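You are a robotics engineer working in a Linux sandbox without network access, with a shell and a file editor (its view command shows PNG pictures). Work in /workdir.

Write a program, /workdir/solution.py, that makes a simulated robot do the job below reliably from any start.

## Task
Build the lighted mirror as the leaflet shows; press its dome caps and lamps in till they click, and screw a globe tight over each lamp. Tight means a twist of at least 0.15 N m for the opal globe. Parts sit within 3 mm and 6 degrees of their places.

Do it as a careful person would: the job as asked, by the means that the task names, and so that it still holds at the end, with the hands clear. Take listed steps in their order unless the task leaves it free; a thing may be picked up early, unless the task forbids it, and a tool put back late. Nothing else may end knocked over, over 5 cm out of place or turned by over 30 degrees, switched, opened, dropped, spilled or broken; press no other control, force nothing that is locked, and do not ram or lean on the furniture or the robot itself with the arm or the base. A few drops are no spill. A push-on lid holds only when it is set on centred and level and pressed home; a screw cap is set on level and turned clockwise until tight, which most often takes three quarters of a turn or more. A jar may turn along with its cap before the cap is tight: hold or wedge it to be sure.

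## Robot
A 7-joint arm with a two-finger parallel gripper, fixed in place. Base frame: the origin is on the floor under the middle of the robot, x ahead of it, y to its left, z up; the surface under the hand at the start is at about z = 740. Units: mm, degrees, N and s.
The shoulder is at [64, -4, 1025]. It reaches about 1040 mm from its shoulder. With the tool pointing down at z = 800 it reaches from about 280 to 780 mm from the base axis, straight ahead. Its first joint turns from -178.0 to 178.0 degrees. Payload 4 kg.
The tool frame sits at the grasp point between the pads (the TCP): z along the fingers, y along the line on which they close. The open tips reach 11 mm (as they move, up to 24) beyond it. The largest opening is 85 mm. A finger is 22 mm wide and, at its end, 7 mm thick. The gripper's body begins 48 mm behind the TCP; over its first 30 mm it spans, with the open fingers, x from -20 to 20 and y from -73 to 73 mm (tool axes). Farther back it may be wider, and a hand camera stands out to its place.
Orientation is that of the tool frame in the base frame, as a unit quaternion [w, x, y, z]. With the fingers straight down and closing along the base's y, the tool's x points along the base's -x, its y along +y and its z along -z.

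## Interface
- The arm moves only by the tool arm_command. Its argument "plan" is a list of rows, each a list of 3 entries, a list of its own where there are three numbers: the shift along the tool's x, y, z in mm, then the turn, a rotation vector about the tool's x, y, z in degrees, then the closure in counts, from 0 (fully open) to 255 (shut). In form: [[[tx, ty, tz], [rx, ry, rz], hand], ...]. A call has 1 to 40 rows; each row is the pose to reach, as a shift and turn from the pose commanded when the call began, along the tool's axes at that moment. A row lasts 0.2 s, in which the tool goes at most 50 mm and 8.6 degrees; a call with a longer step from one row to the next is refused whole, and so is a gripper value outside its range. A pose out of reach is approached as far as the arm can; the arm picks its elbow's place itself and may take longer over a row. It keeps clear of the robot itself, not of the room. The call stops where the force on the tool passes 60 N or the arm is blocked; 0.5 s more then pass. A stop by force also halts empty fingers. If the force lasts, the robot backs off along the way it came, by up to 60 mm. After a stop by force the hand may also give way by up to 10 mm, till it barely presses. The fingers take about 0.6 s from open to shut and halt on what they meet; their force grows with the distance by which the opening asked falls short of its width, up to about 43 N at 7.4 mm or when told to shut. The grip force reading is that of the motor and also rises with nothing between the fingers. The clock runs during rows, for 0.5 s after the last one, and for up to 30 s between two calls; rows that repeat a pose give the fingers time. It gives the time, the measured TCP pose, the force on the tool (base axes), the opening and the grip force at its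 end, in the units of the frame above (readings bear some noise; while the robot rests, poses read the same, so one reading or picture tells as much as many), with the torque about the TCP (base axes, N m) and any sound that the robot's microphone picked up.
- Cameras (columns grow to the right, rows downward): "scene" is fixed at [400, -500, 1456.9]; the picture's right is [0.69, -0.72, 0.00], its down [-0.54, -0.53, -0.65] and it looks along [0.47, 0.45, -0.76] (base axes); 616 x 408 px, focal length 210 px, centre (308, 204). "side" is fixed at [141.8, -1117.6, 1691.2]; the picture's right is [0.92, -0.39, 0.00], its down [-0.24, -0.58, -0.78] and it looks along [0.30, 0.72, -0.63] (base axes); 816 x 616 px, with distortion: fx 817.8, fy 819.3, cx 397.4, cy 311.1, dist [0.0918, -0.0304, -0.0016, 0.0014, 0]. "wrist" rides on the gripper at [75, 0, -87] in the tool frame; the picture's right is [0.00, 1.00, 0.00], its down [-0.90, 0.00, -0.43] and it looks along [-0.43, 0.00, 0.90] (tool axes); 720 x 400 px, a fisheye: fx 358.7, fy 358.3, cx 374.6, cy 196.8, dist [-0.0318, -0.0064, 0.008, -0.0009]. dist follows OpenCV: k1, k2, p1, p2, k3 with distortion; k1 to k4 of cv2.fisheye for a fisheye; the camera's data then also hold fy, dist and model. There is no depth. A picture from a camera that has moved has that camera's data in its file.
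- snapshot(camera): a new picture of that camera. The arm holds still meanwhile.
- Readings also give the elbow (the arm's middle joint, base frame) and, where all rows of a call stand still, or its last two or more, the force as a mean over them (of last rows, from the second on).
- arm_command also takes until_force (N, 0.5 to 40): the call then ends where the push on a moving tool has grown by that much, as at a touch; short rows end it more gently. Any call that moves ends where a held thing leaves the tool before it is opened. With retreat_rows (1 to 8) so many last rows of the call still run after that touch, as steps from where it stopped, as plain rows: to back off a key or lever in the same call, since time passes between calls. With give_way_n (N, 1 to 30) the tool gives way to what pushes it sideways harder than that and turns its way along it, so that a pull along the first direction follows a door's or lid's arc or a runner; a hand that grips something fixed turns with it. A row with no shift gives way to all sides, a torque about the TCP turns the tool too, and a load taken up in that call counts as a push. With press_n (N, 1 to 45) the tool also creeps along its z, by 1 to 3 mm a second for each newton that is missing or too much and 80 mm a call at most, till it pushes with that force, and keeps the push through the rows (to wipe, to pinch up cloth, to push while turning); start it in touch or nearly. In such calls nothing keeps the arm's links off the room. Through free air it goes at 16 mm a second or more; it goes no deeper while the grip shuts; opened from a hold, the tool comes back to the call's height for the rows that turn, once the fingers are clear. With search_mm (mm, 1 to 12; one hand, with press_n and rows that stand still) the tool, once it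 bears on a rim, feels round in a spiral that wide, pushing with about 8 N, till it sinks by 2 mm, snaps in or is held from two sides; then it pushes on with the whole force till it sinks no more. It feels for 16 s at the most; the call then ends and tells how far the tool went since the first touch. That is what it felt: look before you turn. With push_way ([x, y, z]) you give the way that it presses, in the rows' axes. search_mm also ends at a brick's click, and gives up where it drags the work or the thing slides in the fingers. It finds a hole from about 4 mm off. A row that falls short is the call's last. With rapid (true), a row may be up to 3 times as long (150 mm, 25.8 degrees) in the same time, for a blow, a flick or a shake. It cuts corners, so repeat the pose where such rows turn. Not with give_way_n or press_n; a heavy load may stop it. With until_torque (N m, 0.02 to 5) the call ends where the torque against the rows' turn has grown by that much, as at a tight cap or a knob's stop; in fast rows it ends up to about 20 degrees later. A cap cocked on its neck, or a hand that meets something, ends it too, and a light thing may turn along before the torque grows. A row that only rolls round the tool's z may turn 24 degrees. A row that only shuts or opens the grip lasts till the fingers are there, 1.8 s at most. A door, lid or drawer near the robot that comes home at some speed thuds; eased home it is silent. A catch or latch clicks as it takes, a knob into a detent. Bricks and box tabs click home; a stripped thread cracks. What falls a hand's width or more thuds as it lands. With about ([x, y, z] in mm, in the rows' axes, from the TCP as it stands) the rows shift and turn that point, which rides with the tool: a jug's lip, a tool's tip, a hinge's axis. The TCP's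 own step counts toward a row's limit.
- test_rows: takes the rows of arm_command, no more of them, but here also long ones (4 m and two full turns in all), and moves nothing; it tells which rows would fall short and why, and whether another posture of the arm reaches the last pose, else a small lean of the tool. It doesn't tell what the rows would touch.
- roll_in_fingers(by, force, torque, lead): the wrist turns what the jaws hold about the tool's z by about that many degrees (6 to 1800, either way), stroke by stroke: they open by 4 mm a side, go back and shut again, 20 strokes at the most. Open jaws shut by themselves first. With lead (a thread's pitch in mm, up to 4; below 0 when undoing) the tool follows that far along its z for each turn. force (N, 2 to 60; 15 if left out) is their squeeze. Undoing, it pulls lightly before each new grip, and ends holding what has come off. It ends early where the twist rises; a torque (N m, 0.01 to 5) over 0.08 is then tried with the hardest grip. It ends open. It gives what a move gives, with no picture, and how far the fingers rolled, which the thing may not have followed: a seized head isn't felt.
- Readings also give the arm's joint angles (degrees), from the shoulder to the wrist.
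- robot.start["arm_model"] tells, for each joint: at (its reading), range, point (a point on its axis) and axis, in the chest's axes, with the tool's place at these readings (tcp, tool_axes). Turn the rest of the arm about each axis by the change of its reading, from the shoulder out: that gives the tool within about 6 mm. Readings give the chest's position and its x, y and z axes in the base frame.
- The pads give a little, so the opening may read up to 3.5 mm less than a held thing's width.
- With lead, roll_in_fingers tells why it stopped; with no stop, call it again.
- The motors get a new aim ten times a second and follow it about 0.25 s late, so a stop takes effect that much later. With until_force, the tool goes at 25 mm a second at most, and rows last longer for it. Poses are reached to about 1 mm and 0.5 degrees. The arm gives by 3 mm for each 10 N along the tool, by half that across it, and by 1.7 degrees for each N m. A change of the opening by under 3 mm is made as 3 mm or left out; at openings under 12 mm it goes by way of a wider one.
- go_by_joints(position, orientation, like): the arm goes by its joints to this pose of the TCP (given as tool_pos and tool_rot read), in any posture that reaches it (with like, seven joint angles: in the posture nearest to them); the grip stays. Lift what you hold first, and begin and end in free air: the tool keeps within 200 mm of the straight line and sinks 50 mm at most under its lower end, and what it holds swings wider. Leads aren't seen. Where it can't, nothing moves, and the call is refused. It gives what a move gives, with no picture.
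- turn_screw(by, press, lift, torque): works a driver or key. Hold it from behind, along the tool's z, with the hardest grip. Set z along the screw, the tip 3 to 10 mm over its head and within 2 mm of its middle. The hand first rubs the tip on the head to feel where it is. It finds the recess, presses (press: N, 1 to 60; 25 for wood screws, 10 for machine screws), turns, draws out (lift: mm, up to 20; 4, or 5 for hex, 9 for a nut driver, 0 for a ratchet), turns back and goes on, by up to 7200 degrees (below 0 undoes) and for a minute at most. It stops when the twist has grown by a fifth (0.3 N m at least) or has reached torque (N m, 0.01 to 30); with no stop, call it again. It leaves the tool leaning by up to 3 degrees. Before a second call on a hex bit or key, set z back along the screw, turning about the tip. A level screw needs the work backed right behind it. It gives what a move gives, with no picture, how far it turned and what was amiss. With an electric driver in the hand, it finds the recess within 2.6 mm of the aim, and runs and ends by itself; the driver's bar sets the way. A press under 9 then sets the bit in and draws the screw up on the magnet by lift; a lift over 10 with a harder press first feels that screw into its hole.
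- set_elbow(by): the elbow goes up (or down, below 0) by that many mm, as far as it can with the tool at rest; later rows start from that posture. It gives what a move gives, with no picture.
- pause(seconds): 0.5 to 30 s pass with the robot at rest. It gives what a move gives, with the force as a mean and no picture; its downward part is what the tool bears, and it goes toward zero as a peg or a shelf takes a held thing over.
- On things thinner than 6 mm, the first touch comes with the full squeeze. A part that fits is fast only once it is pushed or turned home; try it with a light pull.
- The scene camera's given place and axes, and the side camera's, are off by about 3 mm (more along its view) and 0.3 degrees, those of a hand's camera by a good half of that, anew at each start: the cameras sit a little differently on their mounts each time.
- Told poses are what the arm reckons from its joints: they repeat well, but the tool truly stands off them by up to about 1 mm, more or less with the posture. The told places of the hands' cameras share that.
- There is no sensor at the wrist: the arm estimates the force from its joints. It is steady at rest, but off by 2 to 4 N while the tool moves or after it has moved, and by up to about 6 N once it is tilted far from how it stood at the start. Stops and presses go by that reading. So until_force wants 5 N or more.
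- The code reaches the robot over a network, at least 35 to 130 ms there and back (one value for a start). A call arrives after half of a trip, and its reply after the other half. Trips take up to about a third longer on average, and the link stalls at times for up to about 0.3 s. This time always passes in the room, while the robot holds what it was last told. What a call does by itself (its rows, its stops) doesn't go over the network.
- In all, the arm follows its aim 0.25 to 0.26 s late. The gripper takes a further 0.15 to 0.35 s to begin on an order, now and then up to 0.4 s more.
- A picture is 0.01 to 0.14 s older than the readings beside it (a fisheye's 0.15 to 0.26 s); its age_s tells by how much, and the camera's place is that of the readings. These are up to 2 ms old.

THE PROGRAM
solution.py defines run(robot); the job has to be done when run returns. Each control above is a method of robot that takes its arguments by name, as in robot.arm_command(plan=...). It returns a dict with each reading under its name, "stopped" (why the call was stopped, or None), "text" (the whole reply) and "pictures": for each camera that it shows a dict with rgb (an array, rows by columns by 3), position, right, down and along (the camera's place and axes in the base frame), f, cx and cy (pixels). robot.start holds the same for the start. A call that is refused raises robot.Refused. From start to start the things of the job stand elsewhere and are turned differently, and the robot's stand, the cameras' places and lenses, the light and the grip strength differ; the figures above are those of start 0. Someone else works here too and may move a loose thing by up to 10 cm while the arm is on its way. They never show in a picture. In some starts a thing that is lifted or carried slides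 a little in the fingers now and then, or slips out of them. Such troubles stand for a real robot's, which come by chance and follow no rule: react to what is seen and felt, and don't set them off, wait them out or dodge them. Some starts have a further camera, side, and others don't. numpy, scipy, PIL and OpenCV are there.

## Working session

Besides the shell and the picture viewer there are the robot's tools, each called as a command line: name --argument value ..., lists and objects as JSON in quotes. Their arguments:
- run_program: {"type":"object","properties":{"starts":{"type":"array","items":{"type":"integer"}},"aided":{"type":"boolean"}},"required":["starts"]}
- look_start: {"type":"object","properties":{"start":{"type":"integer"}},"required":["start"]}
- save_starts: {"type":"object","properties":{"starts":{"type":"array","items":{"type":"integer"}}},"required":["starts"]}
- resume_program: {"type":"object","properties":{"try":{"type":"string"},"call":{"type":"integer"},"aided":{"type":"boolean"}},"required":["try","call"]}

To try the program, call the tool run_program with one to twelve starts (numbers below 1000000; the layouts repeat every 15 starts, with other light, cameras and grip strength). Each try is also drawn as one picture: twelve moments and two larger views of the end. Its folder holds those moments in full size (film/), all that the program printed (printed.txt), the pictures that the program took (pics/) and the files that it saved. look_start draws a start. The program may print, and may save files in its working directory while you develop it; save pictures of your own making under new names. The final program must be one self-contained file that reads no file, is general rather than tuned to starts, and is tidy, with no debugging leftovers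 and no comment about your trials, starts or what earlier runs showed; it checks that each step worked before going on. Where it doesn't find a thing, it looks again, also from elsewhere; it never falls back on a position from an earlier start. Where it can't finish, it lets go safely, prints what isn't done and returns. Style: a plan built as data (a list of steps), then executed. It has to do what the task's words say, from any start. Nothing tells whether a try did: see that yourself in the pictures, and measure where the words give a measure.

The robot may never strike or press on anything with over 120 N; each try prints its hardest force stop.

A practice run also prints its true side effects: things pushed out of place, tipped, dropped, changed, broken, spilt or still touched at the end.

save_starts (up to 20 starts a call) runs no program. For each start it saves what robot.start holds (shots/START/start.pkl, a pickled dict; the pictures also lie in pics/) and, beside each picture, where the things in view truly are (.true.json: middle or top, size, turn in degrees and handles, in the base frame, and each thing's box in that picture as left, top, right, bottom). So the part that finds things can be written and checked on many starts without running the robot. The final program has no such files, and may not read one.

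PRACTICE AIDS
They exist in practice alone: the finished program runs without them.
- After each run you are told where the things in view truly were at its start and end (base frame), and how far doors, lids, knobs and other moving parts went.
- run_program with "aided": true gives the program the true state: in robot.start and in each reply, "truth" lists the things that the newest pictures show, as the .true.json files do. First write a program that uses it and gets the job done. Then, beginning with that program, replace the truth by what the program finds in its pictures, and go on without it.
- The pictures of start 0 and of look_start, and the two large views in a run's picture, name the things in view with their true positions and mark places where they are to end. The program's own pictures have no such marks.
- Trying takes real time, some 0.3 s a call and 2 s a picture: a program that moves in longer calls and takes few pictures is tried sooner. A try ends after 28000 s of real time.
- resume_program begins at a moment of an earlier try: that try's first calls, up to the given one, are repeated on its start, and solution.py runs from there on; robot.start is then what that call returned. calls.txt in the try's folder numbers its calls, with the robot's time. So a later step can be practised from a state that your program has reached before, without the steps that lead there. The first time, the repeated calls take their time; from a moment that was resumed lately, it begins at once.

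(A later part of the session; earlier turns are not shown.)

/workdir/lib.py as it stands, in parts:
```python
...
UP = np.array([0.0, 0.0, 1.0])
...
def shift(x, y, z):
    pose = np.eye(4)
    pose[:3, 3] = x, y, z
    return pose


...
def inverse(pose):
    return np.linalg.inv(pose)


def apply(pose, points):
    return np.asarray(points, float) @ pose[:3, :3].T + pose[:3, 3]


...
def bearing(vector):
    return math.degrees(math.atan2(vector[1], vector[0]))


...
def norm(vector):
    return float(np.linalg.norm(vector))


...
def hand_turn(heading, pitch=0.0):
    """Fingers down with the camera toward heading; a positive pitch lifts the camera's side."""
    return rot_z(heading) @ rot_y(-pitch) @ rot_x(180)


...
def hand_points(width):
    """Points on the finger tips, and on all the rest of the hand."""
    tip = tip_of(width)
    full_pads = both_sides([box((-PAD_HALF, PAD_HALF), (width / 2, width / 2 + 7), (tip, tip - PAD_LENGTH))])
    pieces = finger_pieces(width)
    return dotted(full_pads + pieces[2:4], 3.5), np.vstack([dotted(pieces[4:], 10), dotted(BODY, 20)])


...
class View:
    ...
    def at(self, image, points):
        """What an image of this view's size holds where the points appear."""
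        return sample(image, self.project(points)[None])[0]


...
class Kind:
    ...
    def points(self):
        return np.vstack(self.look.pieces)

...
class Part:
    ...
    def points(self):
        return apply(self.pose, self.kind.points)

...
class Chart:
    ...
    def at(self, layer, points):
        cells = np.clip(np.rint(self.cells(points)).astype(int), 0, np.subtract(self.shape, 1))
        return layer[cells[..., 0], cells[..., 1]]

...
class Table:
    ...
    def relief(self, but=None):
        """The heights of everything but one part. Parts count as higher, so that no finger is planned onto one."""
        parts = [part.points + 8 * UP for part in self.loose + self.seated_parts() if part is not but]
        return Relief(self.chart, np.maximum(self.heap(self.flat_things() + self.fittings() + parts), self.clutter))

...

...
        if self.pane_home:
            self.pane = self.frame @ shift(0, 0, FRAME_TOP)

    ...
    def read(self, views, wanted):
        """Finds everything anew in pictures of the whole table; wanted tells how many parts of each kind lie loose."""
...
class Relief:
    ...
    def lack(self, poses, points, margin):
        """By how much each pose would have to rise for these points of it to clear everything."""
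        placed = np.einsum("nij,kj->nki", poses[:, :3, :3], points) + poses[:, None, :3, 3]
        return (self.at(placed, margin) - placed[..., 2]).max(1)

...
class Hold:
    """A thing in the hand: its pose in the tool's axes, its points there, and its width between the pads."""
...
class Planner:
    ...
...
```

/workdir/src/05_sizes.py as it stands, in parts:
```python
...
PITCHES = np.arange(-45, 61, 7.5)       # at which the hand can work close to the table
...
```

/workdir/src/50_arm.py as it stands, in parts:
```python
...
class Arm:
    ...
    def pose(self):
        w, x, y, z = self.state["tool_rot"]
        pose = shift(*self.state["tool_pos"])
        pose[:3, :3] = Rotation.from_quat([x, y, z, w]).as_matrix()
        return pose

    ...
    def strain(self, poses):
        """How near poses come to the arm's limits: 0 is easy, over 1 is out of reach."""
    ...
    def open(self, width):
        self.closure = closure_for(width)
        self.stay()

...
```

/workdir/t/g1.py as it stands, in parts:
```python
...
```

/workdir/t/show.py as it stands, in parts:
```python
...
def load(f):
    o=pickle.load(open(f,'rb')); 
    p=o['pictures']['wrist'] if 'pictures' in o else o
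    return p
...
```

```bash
    def effort(self, poses):
        """The cost of poses for the arm."""
        strain = self.arm.strain(poses)
        return np.where(strain > 1.02, np.inf, 1.5 * strain ** 3) + self.whim * self.random.random(np.shape(strain))

    def viewpoints(self, centre, relief):
        """Two poses from which the camera sees a point closely, from different sides."""
        side = bearing(centre - self.arm.shoulder)
        options = list(itertools.product((190, 260), (0, -40, 40, -80, 80), (0, 15, 30, 45, 60), (0, -45, 45, -90, 90)))
        poses = np.array([self.arm.aimed(centre, distance, side + turn, pitch) @ shift(-25, across, 0)
                          for distance, turn, pitch, across in options])
        eyes = (poses @ self.arm.camera.mount)[:, :3, 3]
        costs = self.effort(poses) + [abs(angle_between(eye - centre, UP) - 30) / 25 + distance / 90 + abs(turn) / 200
                                      + 5 * (not relief.shows(eye, centre))
                                      for eye, (distance, turn, _, _) in zip(eyes, options)]
        costs[relief.hand_lack(poses, 85, 12) > -15] = np.inf
        first = costs.argmin()
        costs += [abs(angle_between(eye - centre, eyes[first] - centre) - 55) / 20
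                  + norm(turn_of(pose.T @ poses[first])) / 100 for eye, pose in zip(eyes, poses)]
        if np.isinf(costs.min()):
            raise Trouble("no way to look at a part")
        return poses[first], poses[costs.argmin()]

    # -- grasps

    def grasp(self, part, relief, to_use=True):
        """The best way to take a part: to put it in, or else to put it down so that it then can be."""
        kind, options = part.kind, []
        if part.tilt < 10 or part.tilt > 170:
            headings = range(0, 360, 15)
        else:
            headings = bearing(part.pose[:3, 2]) + np.arange(0, 360, 30 if kind is GLOBE else 90)
        for heading, pitch in itertools.product(headings, PITCHES):
            turn = hand_turn(heading, pitch)
            hold = Hold(kind, turn.T @ part.pose, np.ptp(part.points @ turn[:3, 1]))
            cost = self.effort(shift(*part.centre + 8 * UP - 15 * turn[:3, 2]) @ turn) + 1.5 * (not hold.square)
            if hold.ready and to_use:
                cost += abs(hold.pitch + 30 * (kind is LAMP)) / (150 if kind is LAMP else 30)
            else:
                cost += STAGING_COST * (1 + hold.best_rest(pitch)[0]) + abs(pitch) / 200
            options.append((float(cost), heading, pitch, hold))
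        best = NO_CHOICE
        for cost, heading, pitch, hold in sorted(options, key=lambda option: option[0]):
            if cost >= best.cost:
                break
            choice = self.fit_fingers(part, heading, pitch, hold, relief, hold.ready and to_use)
            choice.cost += cost
            if choice.cost < best.cost and hold.ready and to_use:
                choice.cost += min(self.seating(choice.hold, relief).cost, STAGING_COST + 1)
            best = min(best, choice, key=lambda c: c.cost)
        return best

    def fit_fingers(self, part, heading, pitch, hold, relief, ready):
        """Tries the fingers at some places along a part, each as low as the things round it allow."""
        kind, turn, width = part.kind, hand_turn(heading, pitch), hold.width
        ahead, side, tip = rot_z(heading)[:3, 0], turn[:3, 1], tip_of(width)
        sin, cos = math.sin(math.radians(pitch)), math.cos(math.radians(pitch))
        contacts = apply(part.pose, kind.contacts) if hold.square or kind is GLOBE else part.centre + CORE
        middle, spread = contacts.mean(0), part.points @ side
        middle = middle + side * ((spread.min() + spread.max()) / 2 - middle @ side)
        offsets = np.arange(-12, 12.1, 1.5 if kind is CAP else 3)
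        poses = np.array([shift(*(middle + ahead * (11 * sin + offset) - 13 * cos * UP - tip * turn[:3, 2])) @ turn
                          for offset in offsets])

        def grip_at(lifts):
            local = (contacts - (poses[:, :3, 3] + lifts[:, None] * UP)[:, None]) @ turn[:3, :3]
            depth = np.minimum(PAD_HALF - np.abs(local[..., 0]), tip - local[..., 2])
            return np.clip(depth, 0, 1).mean(1), np.clip(depth / 4, 0, 1).mean(1)

        least = 0.9 if kind is GLOBE else 0.4 if hold.square else 0.6
        shut = relief.lack(poses, hand_points(round(width))[0], 0)
        best = Choice(math.inf)
        for gap, penalty in ((18, 0.0), (10, 0.2), (5, 0.6)):
            lifts, safe_lifts = (np.maximum(np.maximum(relief.hand_lack(poses, width + gap, margin) + 0.5, shut) + 0.8, 0)
                                 for margin in (2, 6))
            share, firm = grip_at(lifts)
            costs = np.where(share < least, np.inf, penalty + 1.5 * (1 - firm) + 2 * (share - grip_at(safe_lifts)[0]))
            for i in np.argsort(costs):
                if costs[i] >= best.cost:
                    break
                tool = raised(poses[i], lifts[i])
                held = Hold(kind, inverse(tool) @ part.pose, width)
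                cost = costs[i] + (0 if ready else (held.drop(held.best_rest(pitch)[1]) / 4) ** 2)
                if cost < best.cost:
                    best = Choice(cost, tool, width + gap, held)
        return best

    def seating(self, hold, relief):
        """The best free pin or socket for a held part, and the way round to put it in."""
        kind = hold.kind
        places = [at for at in (PINS if kind is CAP else SOCKETS) if (kind, at) not in self.table.seated]
        options = list(itertools.product(places, 90 + np.arange(kind.spins) * 360 / kind.spins))
        to_tool = inverse(hold.pose)
        poses = np.array([self.table.frame @ flat_pose(*at, SEAT_HEIGHT, spin) @ to_tool for at, spin in options])
        costs = self.effort(poses)
        costs += 0.25 * np.array([places.index(at) for at, _ in options]) - min(costs.min(), 1) * (kind is GLOBE)
        best = NO_CHOICE
        for i in np.argsort(costs):
            if costs[i] >= best.cost:
                break
            tight, wide = (relief.hand_lack(poses[i:i + 1], hold.width + 9, margin)[0] for margin in (0, 4))
            cost = costs[i] + 0.8 * (wide > 0.5)
            if tight < (0.5 if kind is CAP else -1.5) and cost < best.cost:
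                best = Choice(cost, poses[i], place=options[i])
        return best

    def resting_place(self, hold, to_use, away_from):
        """Where to put a held part down, so that it can be taken again in a better way."""
        table, chart, kind = self.table, self.table.chart, hold.kind
        relief = table.relief()
        spots = chart.ground[10::20, 10::20].reshape(-1, 3)
        spots = spots[chart.at(table.inland, spots)]
        lowest = chart.at(cv2.erode(relief.heights, disc(22)), spots)
        flat = (relief.at(spots, 44) < lowest + 1) & (lowest < chart.level + 12)
        spots = np.column_stack([spots[:, :2], lowest])[flat]
        costs = (np.abs(np.linalg.norm((spots - self.arm.shoulder)[:, :2], axis=1) - 480) / 150
                 + np.linalg.norm(spots - away_from, axis=1) / 900 + (relief.at(spots, 90) - spots[:, 2]) / 60
                 + 3 * (np.linalg.norm(spots - away_from, axis=1) < 100) * (not to_use)
                 + self.whim * self.random.random(len(spots)))
        pitch = hold.best_rest(math.degrees(math.asin(self.arm.aim[2, 0])))[1]
        best = NO_CHOICE
        for i in np.argsort(costs)[:4]:
            for heading in range(0, 360, 30):
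                turn = hand_turn(heading, pitch)
                points = apply(turn, hold.points)
                tool = shift(*(spots[i] - [*points[:, :2].mean(0), points[:, 2].min()])) @ turn
                lying, tool = Part(kind, tool @ hold.pose), raised(tool, hold.drop(pitch))
                cost = costs[i] + self.effort(tool)
                if cost < best.cost and relief.hand_lack(tool[None], hold.width + 14, 8)[0] < 1.5:
                    cost += min(self.grasp(lying, relief).cost, 20) if to_use else 0
                    best = min(best, Choice(cost, tool, hold=Hold(kind, inverse(tool) @ lying.pose, hold.width)),
                               key=lambda c: c.cost)
        if best is NO_CHOICE:
            raise Trouble("no free place on the table")
        return best

    # -- ways

    def route(self, goal, hold):
        """Corners of a way to goal: up, across at a height that clears everything, and down."""
        arm, relief, start = self.arm, self.table.relief(), self.arm.aim
        middle = (start[:3, 3] + goal[:3, 3]) / 2
        hub = apply(self.table.frame, (-90, apply(inverse(self.table.frame), middle)[1], 130))
        vias = [[shift(*point) @ hand_turn(bearing(point - arm.shoulder) + turn, pitch)]
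                for point in (middle, hub) for turn, pitch in ((0, 10), (-70, 0), (70, 0))]
        width, found = max(arm.width, 85 - arm.closure / 3), []
        for via in [[]] + vias:
            stops = [start] + via + [goal]
            poses = np.array([start] + [p for a, b in zip(stops, stops[1:]) for p in arm.path(a, b, 14.0)])
            lack = relief.hand_lack(poses, width, 8)
            if hold is not None:
                lack = np.maximum(lack, relief.lack(poses, hold.points, 8))
            if lack.max() > -12:
                level = (poses[:, 2, 3] + lack).max() + 18
                poses[:, 2, 3] = np.maximum(poses[:, 2, 3], level)
                stops = [start] + [raised(stop, max(level - stop[2, 3], 0)) for stop in stops] + [goal]
            strain = arm.strain(np.array([arm.eased(pose, FULL_SPAN - 10) for pose in poses[::2]]))
            length = sum(norm(a[:3, 3] - b[:3, 3]) for a, b in zip(stops, stops[1:]))
            excess = max(strain.max() - max(strain[0], strain[-1], 0.95), 0)
            found.append((length + 60 * len(via) + 1500 * excess, stops))
            if not via and excess == 0 and length < norm(start[:3, 3] - goal[:3, 3]) + 160:
                break
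        stops = min(found, key=lambda option: option[0])[1]
        corners = [b for a, b in zip(stops, stops[1:-1]) if not np.allclose(a, b) and not np.allclose(b, goal)]
        return [arm.eased(corner, FULL_SPAN - 10) for corner in corners] + [goal]
E
cat > src/60_job.py <<'E'
# ---------------------------------------------------------------- the job

COUNTS = {CAP: len(PINS), LAMP: len(SOCKETS), GLOBE: len(SOCKETS)}
ATTEMPTS = 6


class Builder:
    def __init__(self, robot):
        self.arm = Arm(robot)
        self.table = self.planner = self.hold = None
        self.surveys = 0

    def travel(self, goal):
        self.arm.move(*self.planner.route(goal, self.hold))

    # -- looking

    def find_frame(self):
        """Looks round the robot until the frame is in sight."""
        arm, views = self.arm, []
        first = bearing(arm.pose[:3, 3] - arm.shoulder)
        arm.closure = 0
        for side in sorted(range(-90, 91, 30), key=lambda side: abs(side - first / 3)):
            point = arm.shoulder * [1, 1, 0] + apply(rot_z(side), (480, 0, TABLE_GUESS))
            arm.go_by_joints(arm.aimed(point, 440, side, 25))
            arm.stay()
            views.append(arm.look())
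            try:
                arm.camera.wood = wood_colour(views)
            except Trouble:
                continue
            frame = spot_frame([View(arm.camera, v.rgb, v.tool, v.width) for v in views], arm.shoulder)
            if frame is not None:
                self.table = Table(frame)
                self.planner = Planner(arm, self.table)
                return
        raise Trouble("the frame is nowhere to be seen")

    def survey(self):
        """Takes pictures of the whole table, each time from other places, and reads them."""
        arm, table, views = self.arm, self.table, []
        dx, dy = ((0, 0), (30, 70), (-30, -70), (-20, 110))[self.surveys % 4]
        arm.closure = 0
        for row, (x, pitch) in enumerate(((-230, 10), (-20, 25), (170, 40))):
            for y in (340, 0, -340)[::(-1) ** row]:
                point = apply(table.chart.origin, (x + dx, y + dy, 0))
                poses = [arm.aimed(point, 400, bearing(point - arm.shoulder), p) for p in range(pitch, 70, 5)]
                pose = next((p for p in poses if arm.strain(p) < 0.7), poses[-1])
                if self.surveys:
                    self.travel(pose)
                else:
                    arm.move(pose)
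                if abs(arm.joints[2]) > 35 and not views:
                    arm.go_by_joints(pose)
                views.append(arm.look())
        if not self.surveys:
            calibrate(views)
            arm.camera.wood = wood_colour(views)
        self.surveys += 1
        table.read(views, {kind: count - sum(k is kind for k, _ in table.seated) for kind, count in COUNTS.items()})

    def inspect(self, part):
        """Measures a loose part from close by."""
        views = []
        self.arm.closure = 0
        for pose in self.planner.viewpoints(part.centre, self.table.relief(part)):
            self.travel(pose)
            views.append(self.arm.look())
        seen = measure(part.kind, self.table.uncluttered(views, part.centre), part.centre)
        if seen.likeness < 0.5:
            raise Trouble(f"the {part.kind.name} is not where it was")
        part.pose = self.table.grounded(seen)

    def look_at_hold(self, slack):
        """Takes a picture and corrects the held part's pose by it."""
        view, hold = self.arm.look(), self.hold
        seen = refine(view, Part(hold.kind, view.tool @ hold.pose), view.tool[:3, 1] if hold.square else None, slack)
        if abs(self.arm.width - hold.width) > 5:
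            raise Trouble(f"the {hold.kind.name} has slipped")
        if seen.likeness > 0.3:
            hold.pose = inverse(view.tool) @ seen.pose
        return view

    # -- taking and putting down

    def choose(self, kind):
        """The part of this kind that is easiest to take, or else another part that is in the way of one."""
        table, planner = self.table, self.planner
        parts = [part for part in table.loose if part.kind is kind]
        if not parts:
            raise Trouble(f"no {kind.name} in sight")
        costs = [planner.grasp(part, table.relief(part)).cost - part.likeness for part in parts]
        if min(costs) < math.inf:
            return parts[int(np.argmin(costs))]
        for other in sorted(table.loose, key=lambda other: min(norm(other.centre - p.centre) for p in parts)):
            if planner.grasp(other, table.relief(other), to_use=False).cost < math.inf:
                return other
        return parts[0]

    def take(self, part, to_use):
        """Grips a loose part and lifts it."""
        arm, kind = self.arm, part.kind
        self.inspect(part)
        grasp = self.planner.grasp(part, self.table.relief(part), to_use)
        if grasp.tool is None:
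            raise Trouble(f"no room for the fingers round the {kind.name}")
        arm.closure = closure_for(grasp.opening)
        self.travel(raised(grasp.tool, 50 if kind is GLOBE else 40))
        side = grasp.tool[:3, 1]
        seen = refine(self.table.uncluttered([arm.look()], part.centre)[0], part, None, (3, 3, 3, 0, 0, 0))
        aside = np.dot(seen.centre - part.centre, side)
        if seen.likeness < 0.35 or norm(seen.centre - part.centre) > 6:
            raise Trouble(f"the {kind.name} is not where it was")
        tool = shift(*aside * side) @ grasp.tool
        arm.move(raised(tool, 30))
        if arm.lower(tool, 0 if kind is GLOBE else 4) > 4.5:
            raise Trouble(f"the fingers met something beside the {kind.name}")
        if arm.stopped:
            arm.rise(1.3)
        arm.shut()
        if abs(arm.width - grasp.hold.width) > 4:
            raise Trouble(f"the fingers missed the {kind.name}")
        self.hold = grasp.hold
        self.table.loose.remove(part)
        arm.rise(45)
        self.look_at_hold(kind.give)

    def put_down(self, to_use):
        """Sets the held part on a free place of the table."""
        arm, kind = self.arm, self.hold.kind
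        place = self.planner.resting_place(self.hold, to_use, arm.aim[:3, 3])
        self.travel(raised(place.tool, 30))
        arm.lower(place.tool, 6)
        arm.rise(0.6)
        self.let_go(14)
        part = Part(kind, place.tool @ place.hold.pose)
        self.table.loose.append(part)
        arm.rise(50)
        return part

    def let_go(self, gap):
        width, self.hold = self.hold.width, None
        self.arm.open(width + gap)

    def fetch(self, kind):
        """Ends with a part of this kind in the hand, held so that it can be put in."""
        part = None
        for _ in range(7):
            part = part or self.choose(kind)
            self.take(part, part.kind is kind)
            if part.kind is not kind:
                part = None
                self.put_down(to_use=False)
            elif self.hold.ready and self.planner.seating(self.hold, self.table.relief()).tool is not None:
                return
            else:
                part = self.put_down(to_use=True)
        raise Trouble(f"could not get a good hold of a {kind.name}")

    # -- putting in

    def present(self):
        """Brings the held part just over a free pin or socket. Gives that place and the tool's pose when it is home."""
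        arm, table, hold = self.arm, self.table, self.hold
        for _ in range(3):
            seating = self.planner.seating(hold, table.relief()) if hold.ready else NO_CHOICE
            if seating.tool is None:
                break
            self.travel(raised(seating.tool, hold.kind.hover))
            view = self.look_at_hold(hold.kind.slide)
            frame, fit = table.fit_frame([view], (3, 3, 1.5, 0.2, 0.2, 1.5), held=[apply(view.tool, hold.points)])
            if fit < 0.3:
                raise Trouble("the frame is not where it was")
            table.move_frame(frame)
            at, spin = seating.place
            seat = levelled(frame @ flat_pose(*at, SEAT_HEIGHT, spin))
            tool = seat @ inverse(hold.pose)
            change = inverse(seating.tool) @ tool
            if norm(change[:3, 3]) < 4 and norm(turn_of(change)) < 6:
                arm.move(raised(tool, hold.kind.hover - 8), step=10)
                tool = shift(*(tool[:3, 3] - arm.pose[:3, 3]) * [0.5, 0.5, 0]) @ tool
                return (hold.kind, at), flat_pose(*at, SEAT_HEIGHT, spin), tool
        raise Trouble(f"the {hold.kind.name} does not sit right in the hand")

    def engage(self, tool, entry):
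        """Lowers the held thing onto its pin or into its socket. Gives its height over its seat."""
        arm = self.arm
        height = arm.lower(tool, 2, gently=entry + 4)
        for width in (3, 5):
            if height < entry - 3:
                break
            arm.search(10, width)
            height = arm.pose[2, 3] - tool[2, 3]
        return height

    def press_in(self, kind):
        """A cap or lamp: onto its place, and pressed until it clicks."""
        arm = self.arm
        self.fetch(kind)
        place, seat, tool = self.present()
        clicks = arm.clicks
        if self.engage(tool, kind.entry) > kind.entry - 2 and arm.clicks == clicks:
            raise Trouble(f"the {kind.name} does not go in")
        for force in (26, 38):
            if arm.clicks == clicks:
                arm.press(force)
        if arm.clicks == clicks:
            raise Trouble(f"the {kind.name} did not click")
        self.let_go(9)
        self.table.seated[place] = seat
        arm.rise(45)

    def screw_on(self, kind):
        """A globe: over a lamp, and turned clockwise until it is tight."""
        arm = self.arm
        self.fetch(kind)
        place, seat, tool = self.present()
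        if arm.lower(raised(tool, kind.entry), 6) > 4:
            raise Trouble("the globe does not go over the lamp")
        axis = (tool @ self.hold.pose)[:3, 3]
        turned = 0
        while turned < THREAD_ANGLE + 800:
            angle = self.twist(axis, arm.joints[6] + 140)
            turned += angle
            if arm.stopped and self.twist(axis, 40) < 25:
                break
            arm.open(self.hold.width + 9)
            arm.rise(1)
            arm.roll(arm.joints[6] - 140)
            arm.shut()
        else:
            raise Trouble("the globe does not get tight")
        if turned < THREAD_ANGLE - 300:
            raise Trouble("the globe jams")
        self.let_go(9)
        self.table.seated[place] = seat
        arm.rise(45)

    def twist(self, axis, angle):
        """Turns the held globe clockwise along its thread, with a light push, until it resists. Gives the angle."""
        arm, start, before = self.arm, self.arm.aim, self.arm.joints[6]
        poses = [raised(turned_at(start, rot_z(-a), axis), -1 - THREAD_PITCH * a / 360)
                 for a in np.linspace(0, angle, math.ceil(angle / 8.2) + 1)[1:]]
        if not arm.follow(poses, rest=1, until_torque=0.3) and "torque" not in arm.stopped:
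            raise Trouble(f"the arm {arm.stopped}")
        return before - arm.joints[6]

    def lay_pane(self, _):
        """The pane: by its boss onto the frame's four pins, the boss toward the switch."""
        arm, table = self.arm, self.table
        seat = shift(0, 0, FRAME_TOP)
        grip = min((shift(BOSS_AT, 0, 28) @ hand_turn(heading) for heading in (90, -90)),
                   key=lambda grip: arm.strain(np.array([table.pane @ grip, table.frame @ seat @ grip])).max())
        arm.closure = 0
        self.travel(raised(table.frame @ seat @ grip, 65))
        frame, fit = table.fit_frame([arm.look()])
        if fit < 0.4:
            raise Trouble("the frame is not where it was")
        table.move_frame(frame)
        self.travel(raised(table.pane @ grip, 60))
        pane, fit = table.fit_pane([arm.look()], table.pane, (6, 6, 2, 0.5, 0.5, 3))
        if fit < 0.4:
            raise Trouble("the pane is not where it was")
        source = levelled(pane) @ grip
        arm.closure = closure_for(2 * BOSS_RADIUS + 16)
        arm.move(raised(source, 28))
        if arm.lower(source, 0) > 3:
            raise Trouble("the fingers met something over the pane")
        arm.shut()
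        if abs(arm.width - 2 * BOSS_RADIUS) > 4:
            raise Trouble("the fingers missed the pane's boss")
        self.hold, table.pane = Hold(None, inverse(grip), arm.width), None
        arm.rise(30, step=8)
        target = levelled(frame @ seat)
        self.travel(raised(target @ grip, 30))
        view = arm.look()
        pane, fit = table.fit_pane([view], view.tool @ self.hold.pose, (4, 4, 3, 2, 2, 4), (14, 8, 4, 2, 2))
        if fit < 0.3:
            raise Trouble("the pane has slipped")
        tool = target @ inverse(pane) @ view.tool
        arm.move(raised(tool, 20), step=8)
        if self.engage(tool, PIN_TOP - FRAME_TOP) > 3:
            arm.lower(tool, 2)
        if arm.pose[2, 3] - tool[2, 3] > 3:
            raise Trouble("the pane does not go onto the pins")
        self.let_go(16)
        table.pane, table.pane_home = target, True
        arm.closure = 0
        arm.rise(70)
        view = arm.look()
        frame, _ = table.fit_frame([view])
        pane, fit = table.fit_pane([view], frame @ seat, (4, 4, 3, 1, 1, 2))
        off = inverse(frame @ seat) @ pane
        if fit < 0.3 or norm(off[:3, 3]) > 3 or norm(turn_of(off)) > 2:
            table.pane_home = False
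            raise Trouble("the pane does not lie in its place")
        table.move_frame(frame)

    # -- carrying out steps

    def recover(self):
        """Frees the hand after a failure."""
        arm = self.arm
        if self.hold is not None and abs(arm.width - self.hold.width) < 5:
            arm.rise(40)
            self.put_down(to_use=True)
        else:
            self.hold = None
            arm.open(arm.width + 8)
            arm.rise(50)

    def carry_out(self, action, kind):
        """Does one step, looking at the whole table anew after each failure."""
        for attempt in range(ATTEMPTS):
            try:
                if self.table is None:
                    self.find_frame()
                if attempt or not self.surveys:
                    self.survey()
                self.planner.whim = 0.8 * max(attempt - 1, 0)
                action(self, kind)
                return True
            except (Trouble, self.arm.robot.Refused) as trouble:
                print(f"Trouble: {trouble}.")
            for _ in range(3):
                try:
                    self.recover()
                    break
                except (Trouble, self.arm.robot.Refused) as trouble:
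                    print(f"Trouble: {trouble}.")
        return False


PLAN = ([("lay the pane on the pins", Builder.lay_pane, None)]
        + [(f"press in dome cap {n + 1}", Builder.press_in, CAP) for n in range(COUNTS[CAP])]
        + [(f"press in lamp {n + 1}", Builder.press_in, LAMP) for n in range(COUNTS[LAMP])]
        + [(f"screw on globe {n + 1}", Builder.screw_on, GLOBE) for n in range(COUNTS[GLOBE])])


def run(robot):
    builder = Builder(robot)
    for number, (_, action, kind) in enumerate(PLAN):
        if not builder.carry_out(action, kind):
            print("Not done: " + "; ".join(name for name, _, _ in PLAN[number:]) + ".")
            return
    print("The mirror is built.")
E
python3 - <<'P'
s=open('/workdir/src/30_things.py').read()
s=s.replace('''    hover: float        # how far above its seat it is clear to move sideways
''','''    hover: float        # how far above its seat it is clear to move sideways
    give: tuple         # how far gripping may move it, along and about its axes (y is the line of closing)
    slide: tuple        # and how far carrying may
''')
s=s.replace("entry=8.0, hover=22.0)","entry=8.0, hover=22.0, give=(2, 1, 1.5, 0, 0, 0), slide=(1, 0.5, 3, 0, 0, 0))")
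s=s.replace("entry=8.0, hover=24.0)","entry=8.0, hover=24.0, give=(1.2, 1, 3, 0, 5, 30), slide=(1, 0.5, 3, 0, 5, 10))")
s=s.replace("pitches=(-3, 3), spins=24, entry=7.0, hover=42.0)","pitches=(-3, 3), spins=24, entry=7.0, hover=46.0, give=(3, 1, 3, 0, 0, 0),\n             slide=(1, 0.5, 3, 0, 0, 0))")
s=s.replace("BOARD_EDGE =","PANE_POINTS = dotted([PANE_GLASS.points], 8)\nBOARD_EDGE =")
open('/workdir/src/30_things.py','w').write(s)
s=open('/workdir/src/35_table.py').read()
s=s.replace('''    def leaflet_bodies(self):''','''    def grounded(self, part):
        """The part's pose with a small error in height taken out, so that it rests on what is under it."""
        gap = (part.points[:, 2] - self.chart.level - self.chart.at(self.floor(), part.points)).min()
        return raised(part.pose, -np.clip(gap, -2, 4))

    def move_frame(self, frame):
        self.frame = levelled(frame, self.chart.level)
        if self.pane_home:
            self.pane = self.frame @ shift(0, 0, FRAME_TOP)

    def leaflet_bodies(self):''')
s=s.replace('''        self.frame = levelled(self.fit_frame(near)[0])
        if self.pane_home:
            self.pane = self.frame @ shift(0, 0, FRAME_TOP)
''','''        self.move_frame(self.fit_frame(near)[0])
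''')
open('/workdir/src/35_table.py','w').write(s)
s=open('/workdir/src/50_arm.py').read()
s=s.replace('''    # -- reach
''','''    def aimed(self, point, distance, heading, pitch):
        """The pose at which the camera looks straight at a point."""
        turn = hand_turn(heading, pitch)
        return shift(*(point - apply(turn @ self.camera.mount, (0, 0, distance)))) @ turn

    # -- reach
''')
s=s.replace('''    def go_by_joints''','''    def roll(self, angle):
        """Turns the hand about its own axis."""
        turns = np.linspace(0, angle, math.ceil(abs(angle) / 20) + 1)[1:]
        self.rows([(np.zeros(3), turn * UP) for turn in [*turns, angle]])
        if self.stopped:
            raise Trouble(f"the arm {self.stopped}")

    def go_by_joints''')
open('/workdir/src/50_arm.py','w').write(s)
P
./mk.sh
cat > t/g1.py <<'E'
from t.m3 import *
import types
def fake_arm(d):
    st=pickle.load(open('shots/0/start.pkl','rb')); a=Arm(types.SimpleNamespace(start=st)); a.camera=camera_of(d); return a
def describe(g,T):
    if g.tool is None: return 'NONE'
    p=math.degrees(math.asin(g.tool[2,0])); h=wrap(bearing(g.tool[:3,1])+90-bearing(T.frame[:3,0]))
    return 'cost %.2f head %d pitch %d open %.0f w %.1f sq %d alpha %d ready %d part-in-tool %s drop %.1f'%(g.cost,h,p,g.opening,g.hold.width,g.hold.square,g.hold.pitch,g.hold.ready,apply(g.hold.pose,(0,0,g.hold.kind.middle)).round(1),g.hold.drop(g.hold.best_rest(p)[1]))
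if __name__=='__main__':
  for d in sys.argv[1:]:
    d='runs/'+d; T,vs,t=read(d); a=fake_arm(d); P=Planner(a,T); T.pane_home=True; T.move_frame(T.frame); I=inverse(T.frame)
    for p in T.loose: p.pose=T.grounded(p)
    for p in list(T.loose):
        t=time.time(); r=T.relief(p); g=P.grasp(p,r); t1=time.time()-t
        t=time.time(); v=P.viewpoints(p.centre,r); t2=time.time()-t
        print(p.kind.name[-5:],apply(I,p.centre).round(),'t%d'%p.tilt,describe(g,T),'%.1fs %.1fs'%(t1,t2))
        if g.tool is not None:
            if g.hold.ready: s=P.seating(g.hold,r); print('      seat',s.cost,s.place)
            else:
                a.aim=g.tool; t=time.time(); s=P.resting_place(g.hold,True,p.centre); print('      rest %.2f'%s.cost,apply(I,s.tool[:3,3]).round(),describe(P.grasp(Part(p.kind,s.tool@s.hold.pose),r),T),'%.1fs'%(time.time()-t))
E
python3 -m t.g1 008_start14 008_start5 008_start7 | cut -c1-170
```

```text
globe [ 73. 273.  32.] t0 cost 0.08 head 33 pitch 0 open 61 w 43.0 sq 1 alpha 0 ready 1 part-in-tool [-0.  -0.   8.9] drop 0.0 0.6s 0.1s
      seat 0.05041510806632557 ((82, -114), np.float64(255.0))
globe [-12. 366.  32.] t0 cost 0.05 head 63 pitch 0 open 61 w 43.0 sq 1 alpha 0 ready 1 part-in-tool [0.  0.  8.9] drop 0.0 0.4s 0.1s
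      seat 0.05041510806632557 ((82, -114), np.float64(390.0))
globe [ -8. 293.  32.] t0 cost 0.05 head 123 pitch 0 open 61 w 43.0 sq 1 alpha 0 ready 1 part-in-tool [0.  0.  8.9] drop 0.0 0.4s 0.1s
      seat 0.05041510806632557 ((82, -114), np.float64(315.0))
globe [237. 281.  24.] t0 cost 3.89 head -41 pitch 59 open 61 w 42.8 sq 1 alpha 59 ready 0 part-in-tool [ 0.9  0.  10.4] drop 0.0 0.9s 0.1s
      rest 2.14 [-315.  513.   29.] cost 0.05 head -11 pitch 0 open 61 w 43.0 sq 1 alpha 0 ready 1 part-in-tool [-0.   0.   8.9] drop 0.0 1.0s
globe [226. 216.  29.] t67 NONE 1.1s 0.1s
globe [-260.  318.   24.] t0 cost 0.06 head 123 pitch 0 open 61 w 43.0 sq 1 alpha 0 ready 1 part-in-tool [0.  0.  8.9] drop 0.0 0.4s 0.1s
      seat 0.05041510806632557 ((82, -114), np.float64(315.0))
 lamp [ -9. 421.   8.] t93 cost 5.46 head 111 pitch 0 open 50 w 32.3 sq 0 alpha 179 ready 0 part-in-tool [-6.   1.2 22.2] drop 0.0 0.8s 0.1s
      rest 2.51 [-281.  486.   30.] cost 2.19 head -56 pitch -44 open 32 w 14.2 sq 1 alpha 48 ready 1 part-in-tool [ 5.7 -0.  19.6] drop 0.0 3.7s
 lamp [-166.  428.    8.] t85 cost 3.95 head 106 pitch 0 open 24 w 14.2 sq 1 alpha -85 ready 0 part-in-tool [-5.5  0.  17.5] drop 0.0 0.4s 0.1s
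      rest 1.71 [-288.  485.   25.] cost 1.56 head -56 pitch -44 open 32 w 14.2 sq 1 alpha 45 ready 1 part-in-tool [ 2.  -0.  24.4] drop 0.0 4.9s
 lamp [-68. 443.   7.] t87 cost 3.09 head -58 pitch 0 open 32 w 14.2 sq 1 alpha 87 ready 0 part-in-tool [-3.5 -0.  17.6] drop 0.0 0.3s 0.1s
      rest 1.70 [-284.  478.   25.] cost 1.85 head 123 pitch 44 open 32 w 14.2 sq 1 alpha -45 ready 1 part-in-tool [-1.9  0.  24.3] drop 0.0 4.0s
 lamp [-15. 469.   7.] t88 cost 3.16 head 50 pitch 0 open 32 w 14.2 sq 1 alpha -88 ready 0 part-in-tool [ 3.5 -0.  17.7] drop 0.0 0.2s 0.1s
      rest 1.75 [-284.  478.   25.] cost 2.25 head -56 pitch -44 open 32 w 14.2 sq 1 alpha 44 ready 1 part-in-tool [ 6.2 -0.  20.1] drop 0.0 4.1s
 lamp [ 46. 349.  16.] t91 cost 7.31 head 18 pitch 7 open 37 w 32.1 sq 0 alpha -172 ready 0 part-in-tool [-7.3  1.2 21.4] drop 0.0 0.6s 0.1s
      rest 2.62 [-283.  485.   30.] cost 2.22 head -56 pitch -44 open 32 w 14.2 sq 1 alpha 46 ready 1 part-in-tool [ 5.9 -0.  19.8] drop 0.0 3.5s
 lamp [-130.  419.    8.] t92 NONE 0.7s 0.1s
e cap [ 273. -317.    7.] t0 cost 4.05 head 3 pitch 59 open 34 w 15.8 sq 1 alpha 59 ready 0 part-in-tool [-6.1  0.  20.2] drop 0.0 0.7s 0.1s
      rest 2.24 [-166. -295.   22.] cost 0.36 head -146 pitch 0 open 34 w 15.8 sq 1 alpha 0 ready 1 part-in-tool [ 1.5 -0.  17.9] drop 0.0 7.8s
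e cap [-168. -456.    7.] t0 cost 0.39 head -161 pitch 0 open 34 w 15.8 sq 1 alpha 0 ready 1 part-in-tool [ 1.5  0.  17.9] drop 0.0 1.3s 0.1s
      seat 0.00018450137569348086 ((80, 60), np.float64(165.0))
e cap [ -41. -408.   15.] t0 cost 0.74 head -41 pitch 7 open 34 w 15.8 sq 1 alpha 7 ready 1 part-in-tool [-6.7 -0.  18.4] drop 0.0 1.6s 0.1s
      seat 0.0 ((80, 60), np.float64(90.0))
e cap [-271. -329.    7.] t0 cost 0.36 head 3 pitch 0 open 34 w 15.8 sq 1 alpha 0 ready 1 part-in-tool [ 1.5  0.  17.9] drop 0.0 1.5s 0.1s
      seat 0.0001845013756934698 ((80, 60), np.float64(360.0))
globe [ 86. 533.  22.] t67 cost 4.02 head 92 pitch 59 open 61 w 42.9 sq 1 alpha -7 ready 0 part-in-tool [-0.6  0.   7.8] drop 0.0 0.1s 0.1s
      rest 0.79 [-272.  451.   32.] cost 0.29 head 28 pitch 0 open 61 w 43.0 sq 1 alpha 0 ready 1 part-in-tool [ 0.  -0.   8.9] drop 0.0 13.1s
globe [170. 263.  24.] t0 cost 3.18 head 13 pitch 22 open 61 w 43.0 sq 1 alpha 22 ready 0 part-in-tool [ 0.7 -0.   9.1] drop 0.0 0.2s 0.1s
      rest 0.92 [-269.  446.   33.] cost 0.29 head 43 pitch 0 open 61 w 43.0 sq 1 alpha 0 ready 1 part-in-tool [-0.  -0.   8.9] drop 0.0 9.4s
globe [ -7. 371.  32.] t0 cost 0.32 head 73 pitch 0 open 61 w 43.0 sq 1 alpha 0 ready 1 part-in-tool [0.  0.  8.9] drop 0.0 0.3s 0.1s
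      seat 0.28993459799369464 ((82, -114), np.float64(390.0))
globe [ -9. 297.  32.] t0 cost 0.29 head 73 pitch 0 open 61 w 43.0 sq 1 alpha 0 ready 1 part-in-tool [0.  0.  8.9] drop 0.0 0.4s 0.1s
      seat 0.2899345979936918 ((82, -114), np.float64(315.0))
globe [-57. 480.  25.] t0 cost 0.42 head 103 pitch 0 open 61 w 43.0 sq 1 alpha 0 ready 1 part-in-tool [0.  0.  8.9] drop 0.0 0.4s 0.1s
      seat 0.28993459799369464 ((82, -114), np.float64(360.0))
globe [ 18. 217.  32.] t0 cost 0.29 head 103 pitch 0 open 61 w 43.0 sq 1 alpha 0 ready 1 part-in-tool [0.  0.  8.9] drop 0.0 0.4s 0.1s
      seat 0.28993459799369464 ((82, -114), np.float64(360.0))
 lamp [-142.  230.   12.] t77 cost 1.60 head -29 pitch -37 open 32 w 14.2 sq 1 alpha 39 ready 1 part-in-tool [ 2.2  0.  26.6] drop 0.0 0.1s 0.1s
      seat 0.025077094883814113 ((82, -114), np.float64(270.0))
 lamp [160. 335.   8.] t95 NONE 0.1s 0.1s
 lamp [ 80. 237.  16.] t92 cost 4.68 head 25 pitch 7 open 50 w 32.3 sq 0 alpha -172 ready 0 part-in-tool [-3.7 -1.2 17.1] drop 0.0 0.4s 0.1s
      rest 3.01 [-266.  409.   25.] cost 2.46 head 163 pitch -44 open 32 w 14.2 sq 1 alpha 47 ready 1 part-in-tool [ 5.9 -0.  19.7] drop 0.0 3.7s
 lamp [-153.  392.    7.] t87 cost 2.57 head -43 pitch -29 open 32 w 14.2 sq 1 alpha 57 ready 1 part-in-tool [ 6.4 -0.  19.2] drop 0.0 0.1s 0.1s
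      seat 1.0054759840605012 ((82, -114), np.float64(270.0))
 lamp [-146.  282.    7.] t89 cost 7.00 head 20 pitch -22 open 42 w 31.7 sq 0 alpha -22 ready 0 part-in-tool [ 6.8  1.2 20.7] drop 0.0 0.6s 0.1s
      rest 1.97 [-274.  415.   29.] cost 1.66 head -46 pitch -44 open 32 w 14.2 sq 1 alpha 44 ready 1 part-in-tool [ 1.9  0.  24.3] drop 0.0 4.0s
 lamp [-83. 157.   9.] t89 NONE 0.6s 0.1s
e cap [-222. -421.    7.] t0 cost 0.42 head -121 pitch 0 open 34 w 15.8 sq 1 alpha 0 ready 1 part-in-tool [ 1.5  0.  17.9] drop 0.0 1.5s 0.1s
      seat 0.059287081597010405 ((80, 60), np.float64(165.0))
e cap [-190. -253.    7.] t0 cost 0.42 head -121 pitch 0 open 34 w 15.8 sq 1 alpha 0 ready 1 part-in-tool [ 1.5  0.  17.9] drop 0.0 1.5s 0.1s
      seat 0.0592870815970109 ((80, 60), np.float64(165.0))
e cap [-104. -420.    7.] t0 cost 0.59 head 73 pitch 0 open 34 w 15.8 sq 1 alpha 0 ready 1 part-in-tool [ 4.5  0.  17.9] drop 0.0 1.7s 0.1s
      seat 0.046759554441138905 ((80, 60), np.float64(330.0))
e cap [ 154. -286.    7.] t0 cost 2.72 head -1 pitch 14 open 26 w 15.8 sq 1 alpha 14 ready 1 part-in-tool [-6.2 -0.  19.1] drop 0.0 0.2s 0.1s
      seat 0.0 ((80, 60), np.float64(90.0))
globe [109. 258.  33.] t0 cost 0.02 head 30 pitch 0 open 61 w 43.0 sq 1 alpha 0 ready 1 part-in-tool [0.  0.  8.9] drop 0.0 0.3s 0.1s
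      seat 0.0036523859976377434 ((82, -114), np.float64(315.0))
globe [ 34. 293.  32.] t0 cost 1.00 head 75 pitch 0 open 61 w 42.8 sq 1 alpha 0 ready 1 part-in-tool [ 0.   0.  14.5] drop 0.0 0.3s 0.1s
      seat 0.0042291814361317326 ((82, -114), np.float64(315.0))
globe [-224.  258.   24.] t0 cost 0.59 head -89 pitch 0 open 61 w 43.0 sq 1 alpha 0 ready 1 part-in-tool [-0.   0.   8.9] drop 0.0 0.4s 0.1s
      seat 0.003652385997637825 ((82, -114), np.float64(90.0))
globe [-59. 485.  24.] t0 cost 0.00 head 30 pitch 0 open 61 w 43.0 sq 1 alpha 0 ready 1 part-in-tool [-0.  -0.   8.9] drop 0.0 0.3s 0.1s
      seat 0.003652385997637825 ((82, -114), np.float64(225.0))
globe [ 34. 367.  32.] t0 cost 0.00 head -59 pitch 0 open 61 w 43.0 sq 1 alpha 0 ready 1 part-in-tool [0.  0.  8.9] drop 0.0 0.3s 0.1s
      seat 0.003652385997637662 ((82, -114), np.float64(390.0))
globe [128. 399.  32.] t0 cost 0.70 head 30 pitch 0 open 61 w 43.0 sq 1 alpha 0 ready 1 part-in-tool [ 0.  -0.   8.9] drop 0.0 0.4s 0.1s
      seat 0.003652385997637662 ((82, -114), np.float64(315.0))
 lamp [-70. 443.   7.] t90 cost 5.43 head 136 pitch 22 open 24 w 14.2 sq 1 alpha -67 ready 0 part-in-tool [ 8.4  0.  25.5] drop 0.0 0.6s 0.1s
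      rest 1.65 [-198.  467.   28.] cost 1.46 head -59 pitch -44 open 32 w 14.2 sq 1 alpha 45 ready 1 part-in-tool [ 1.9  0.  24.3] drop 0.0 3.1s
 lamp [187. 268.   8.] t93 cost 3.51 head 151 pitch -7 open 32 w 14.2 sq 1 alpha -100 ready 0 part-in-tool [ 4.2 -0.  18. ] drop 0.3 0.2s 0.1s
      rest 2.01 [-206.  482.   26.] cost 1.47 head -59 pitch -44 open 32 w 14.2 sq 1 alpha 45 ready 1 part-in-tool [ 1.9  0.  24.3] drop 0.0 4.5s
 lamp [-127.  287.    8.] t94 cost 2.43 head 50 pitch -37 open 32 w 14.2 sq 1 alpha 56 ready 1 part-in-tool [ 4.6 -0.  20. ] drop 0.0 0.1s 0.1s
      seat 1.0812253117528825 ((82, -114), np.float64(90.0))
 lamp [120. 326.  16.] t92 cost 3.12 head 45 pitch 7 open 32 w 14.2 sq 1 alpha 100 ready 0 part-in-tool [-4.2 -0.  18.2] drop 0.0 0.1s 0.1s
      rest 2.04 [-248.  520.   26.] cost 1.48 head -29 pitch -44 open 32 w 14.2 sq 1 alpha 44 ready 1 part-in-tool [ 2.   0.  24.3] drop 0.0 4.8s
 lamp [ 80. 312.  15.] t89 NONE 0.7s 0.1s
 lamp [184. 338.   8.] t94 cost 3.91 head -97 pitch -14 open 32 w 14.2 sq 1 alpha -109 ready 0 part-in-tool [ 5.   0.  18.3] drop 0.5 0.2s 0.1s
      rest 2.07 [-199.  436.   26.] cost 2.27 head 150 pitch -44 open 32 w 14.2 sq 1 alpha 45 ready 1 part-in-tool [ 6.2  0.  20.1] drop 0.0 4.3s
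e cap [-101. -269.    7.] t180 cost 6.96 head -134 pitch -29 open 34 w 15.8 sq 1 alpha 150 ready 0 part-in-tool [-0.8 -0.  23.8] drop 1.1 1.9s 0.1s
      rest 6.25 [-181. -270.   22.] cost 4.77 head -149 pitch -29 open 34 w 15.8 sq 1 alpha 60 ready 0 part-in-tool [-0.8 -0.  22.8] drop 2.5 1.3s
e cap [-124. -461.    7.] t0 cost 0.62 head -164 pitch 0 open 34 w 15.8 sq 1 alpha 0 ready 1 part-in-tool [ 1.5  0.  17.9] drop 0.0 1.6s 0.1s
      seat 0.0 ((80, 60), np.float64(90.0))
e cap [  45. -371.   15.] t0 cost 1.02 head -44 pitch 7 open 34 w 15.8 sq 1 alpha 7 ready 1 part-in-tool [-6.7  0.  18.4] drop 0.0 0.8s 0.1s
      seat 0.0 ((80, 60), np.float64(90.0))
e cap [ 172. -347.    4.] t90 cost 12.57 head 4 pitch 22 open 32 w 14.0 sq 0 alpha 133 ready 0 part-in-tool [-7.   0.  22.2] drop 0.0 0.6s 0.1s
      rest 5.27 [-198. -279.   31.] cost 4.77 head -179 pitch -29 open 34 w 15.8 sq 1 alpha 60 ready 0 part-in-tool [-0.8 -0.  22.8] drop 2.5 4.1s
```

```bash
cd /workdir; python3 - <<'P'
from t.g1 import *
d='runs/008_start5'; T,vs,t=read(d); a=fake_arm(d); P=Planner(a,T); T.pane_home=True; T.move_frame(T.frame); I=inverse(T.frame)
for p in T.loose: p.pose=T.grounded(p)
pickle.dump(T,open('/tmp/T5.pkl','wb'))
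for pitch in(60,45,0,-30,-45):
  print(pitch)
  for r in(350,450,550,650,750):
    print('  ',r,np.array([a.strain(shift(60+r,0,760)@hand_turn(h,pitch)) for h in range(0,181,20)]))
p=min(T.loose,key=lambda p:norm(apply(I,p.centre)-[160,335,8])); r=T.relief(p)
for h in bearing(p.pose[:3,2])+np.arange(0,360,90):
  for pitch in PITCHES[::2]:
    turn=hand_turn(h,pitch); tool=shift(*p.centre+8*UP-15*turn[:3,2])@turn; s=a.strain(tool)
    if s<1.1:
      tips,rest=hand_points(24); print(round(h),pitch,round(float(s),2),r.lack(tool[None],tips,2),r.lack(tool[None],rest,7),P.fit_fingers(p,h,pitch,Hold(p.kind,turn.T@p.pose,np.ptp(p.points@turn[:3,1])),r,False).cost)
P
```

```text
60
   350 [3.07 2.51 1.66 1.64 1.4  1.3  1.3  1.38 1.51 1.67]
   450 [2.75 1.73 1.54 1.36 1.13 1.07 1.1  1.28 1.79 2.05]
   550 [2.75 1.63 1.35 1.   0.84 0.8  1.57 2.15 2.4  2.49]
   650 [2.75 1.43 0.9  0.63 0.5  1.26 1.78 2.26 2.55 2.65]
   750 [2.75 1.07 0.41 0.41 1.21 1.97 2.62 3.11 3.41 3.51]
45
   350 [2.9  2.57 1.83 1.41 1.19 1.16 1.22 1.34 1.49 1.67]
   450 [2.75 1.63 1.31 0.99 0.89 0.93 1.05 1.21 1.42 1.67]
   550 [2.75 1.29 0.75 0.6  0.61 0.7  0.84 1.61 1.99 2.06]
   650 [2.75 0.61 0.22 0.24 0.32 0.89 1.47 1.84 2.09 2.18]
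   750 [0.   0.   0.   0.43 1.09 1.73 2.27 2.69 2.96 3.04]
0
   350 [0.52 0.52 0.52 0.52 0.52 0.52 0.52 0.78 1.22 1.67]
   450 [0.   0.   0.   0.   0.   0.   0.33 0.78 1.22 1.67]
   550 [0.   0.   0.   0.   0.   0.   0.33 0.78 1.22 1.67]
   650 [0.28 0.28 0.28 0.28 0.28 0.28 0.33 0.78 1.22 1.67]
   750 [1.14 1.14 1.14 1.14 1.14 1.14 1.14 1.14 1.22 1.67]
-30
   350 [0.   0.   0.   0.   0.   0.47 1.07 1.64 2.09 2.75]
   450 [0.   0.   0.   0.   0.   0.   0.04 0.6  1.01 2.75]
   550 [0.85 0.72 0.49 0.19 0.   0.   0.   0.16 0.72 1.67]
   650 [1.61 1.56 1.41 1.17 0.64 0.19 0.   0.21 0.76 1.67]
   750 [2.48 2.41 2.21 1.9  1.49 1.04 0.57 0.25 0.82 1.67]
-45
   350 [0.16 0.08 0.   0.   0.   0.2  1.   1.83 2.57 2.9 ]
   450 [0.91 0.8  0.48 0.03 0.   0.   0.08 0.9  1.61 2.75]
   550 [2.06 1.99 1.61 0.67 0.07 0.   0.   0.2  1.29 2.75]
   650 [2.18 2.09 1.84 1.47 0.89 0.27 0.   0.08 0.68 2.75]
   750 [3.04 2.96 2.69 2.27 1.73 1.09 0.43 0.14 0.71 1.67]
-29 15.0 0.73 [-4.8] [2.66] inf
-29 30.0 0.04 [-3.03] [-3.37] inf
-29 45.0 0.0 [-2.15] [5.18] inf
```

```bash
cd /workdir; python3 - <<'P'
from t.g1 import *
d='runs/008_start5'; T=pickle.load(open('/tmp/T5.pkl','rb')); a=fake_arm(d); P=Planner(a,T); I=inverse(T.frame)
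p=min(T.loose,key=lambda p:norm(apply(I,p.centre)-[160,335,8])); r=T.relief(p)
h=bearing(p.pose[:3,2]); pitch=30; turn=hand_turn(h,pitch)
print(p.centre,T.chart.level,p.points[:,2].min())
for dz in(8,4,0,-4):
    tool=shift(*p.centre+dz*UP-15*turn[:3,2])@turn; tips,rest=hand_points(24); print(dz,r.lack(tool[None],tips,2),r.lack(tool[None],rest,7),apply(tool,tips)[:,2].min())
    q=apply(tool,rest); k=(r.at(q,7)-q[:,2]).argmax(); print(rest[k],apply(I,q[k]))
P
```

```text
[ 780.98 -311.58  748.16] 740.0 740.0
8 [-3.03] [-3.37] 743.030687991652
[ 12.83  45.79 -25.17] [163.14 288.29  57.37]
4 [0.97] [0.63] 739.030687991652
[ 12.83  45.79 -25.17] [163.14 288.29  53.37]
0 [4.97] [4.63] 735.030687991652
[ 12.83  45.79 -25.17] [163.14 288.29  49.37]
-4 [8.97] [8.63] 731.030687991652
[ 12.83  45.79 -25.17] [163.14 288.29  45.37]
```

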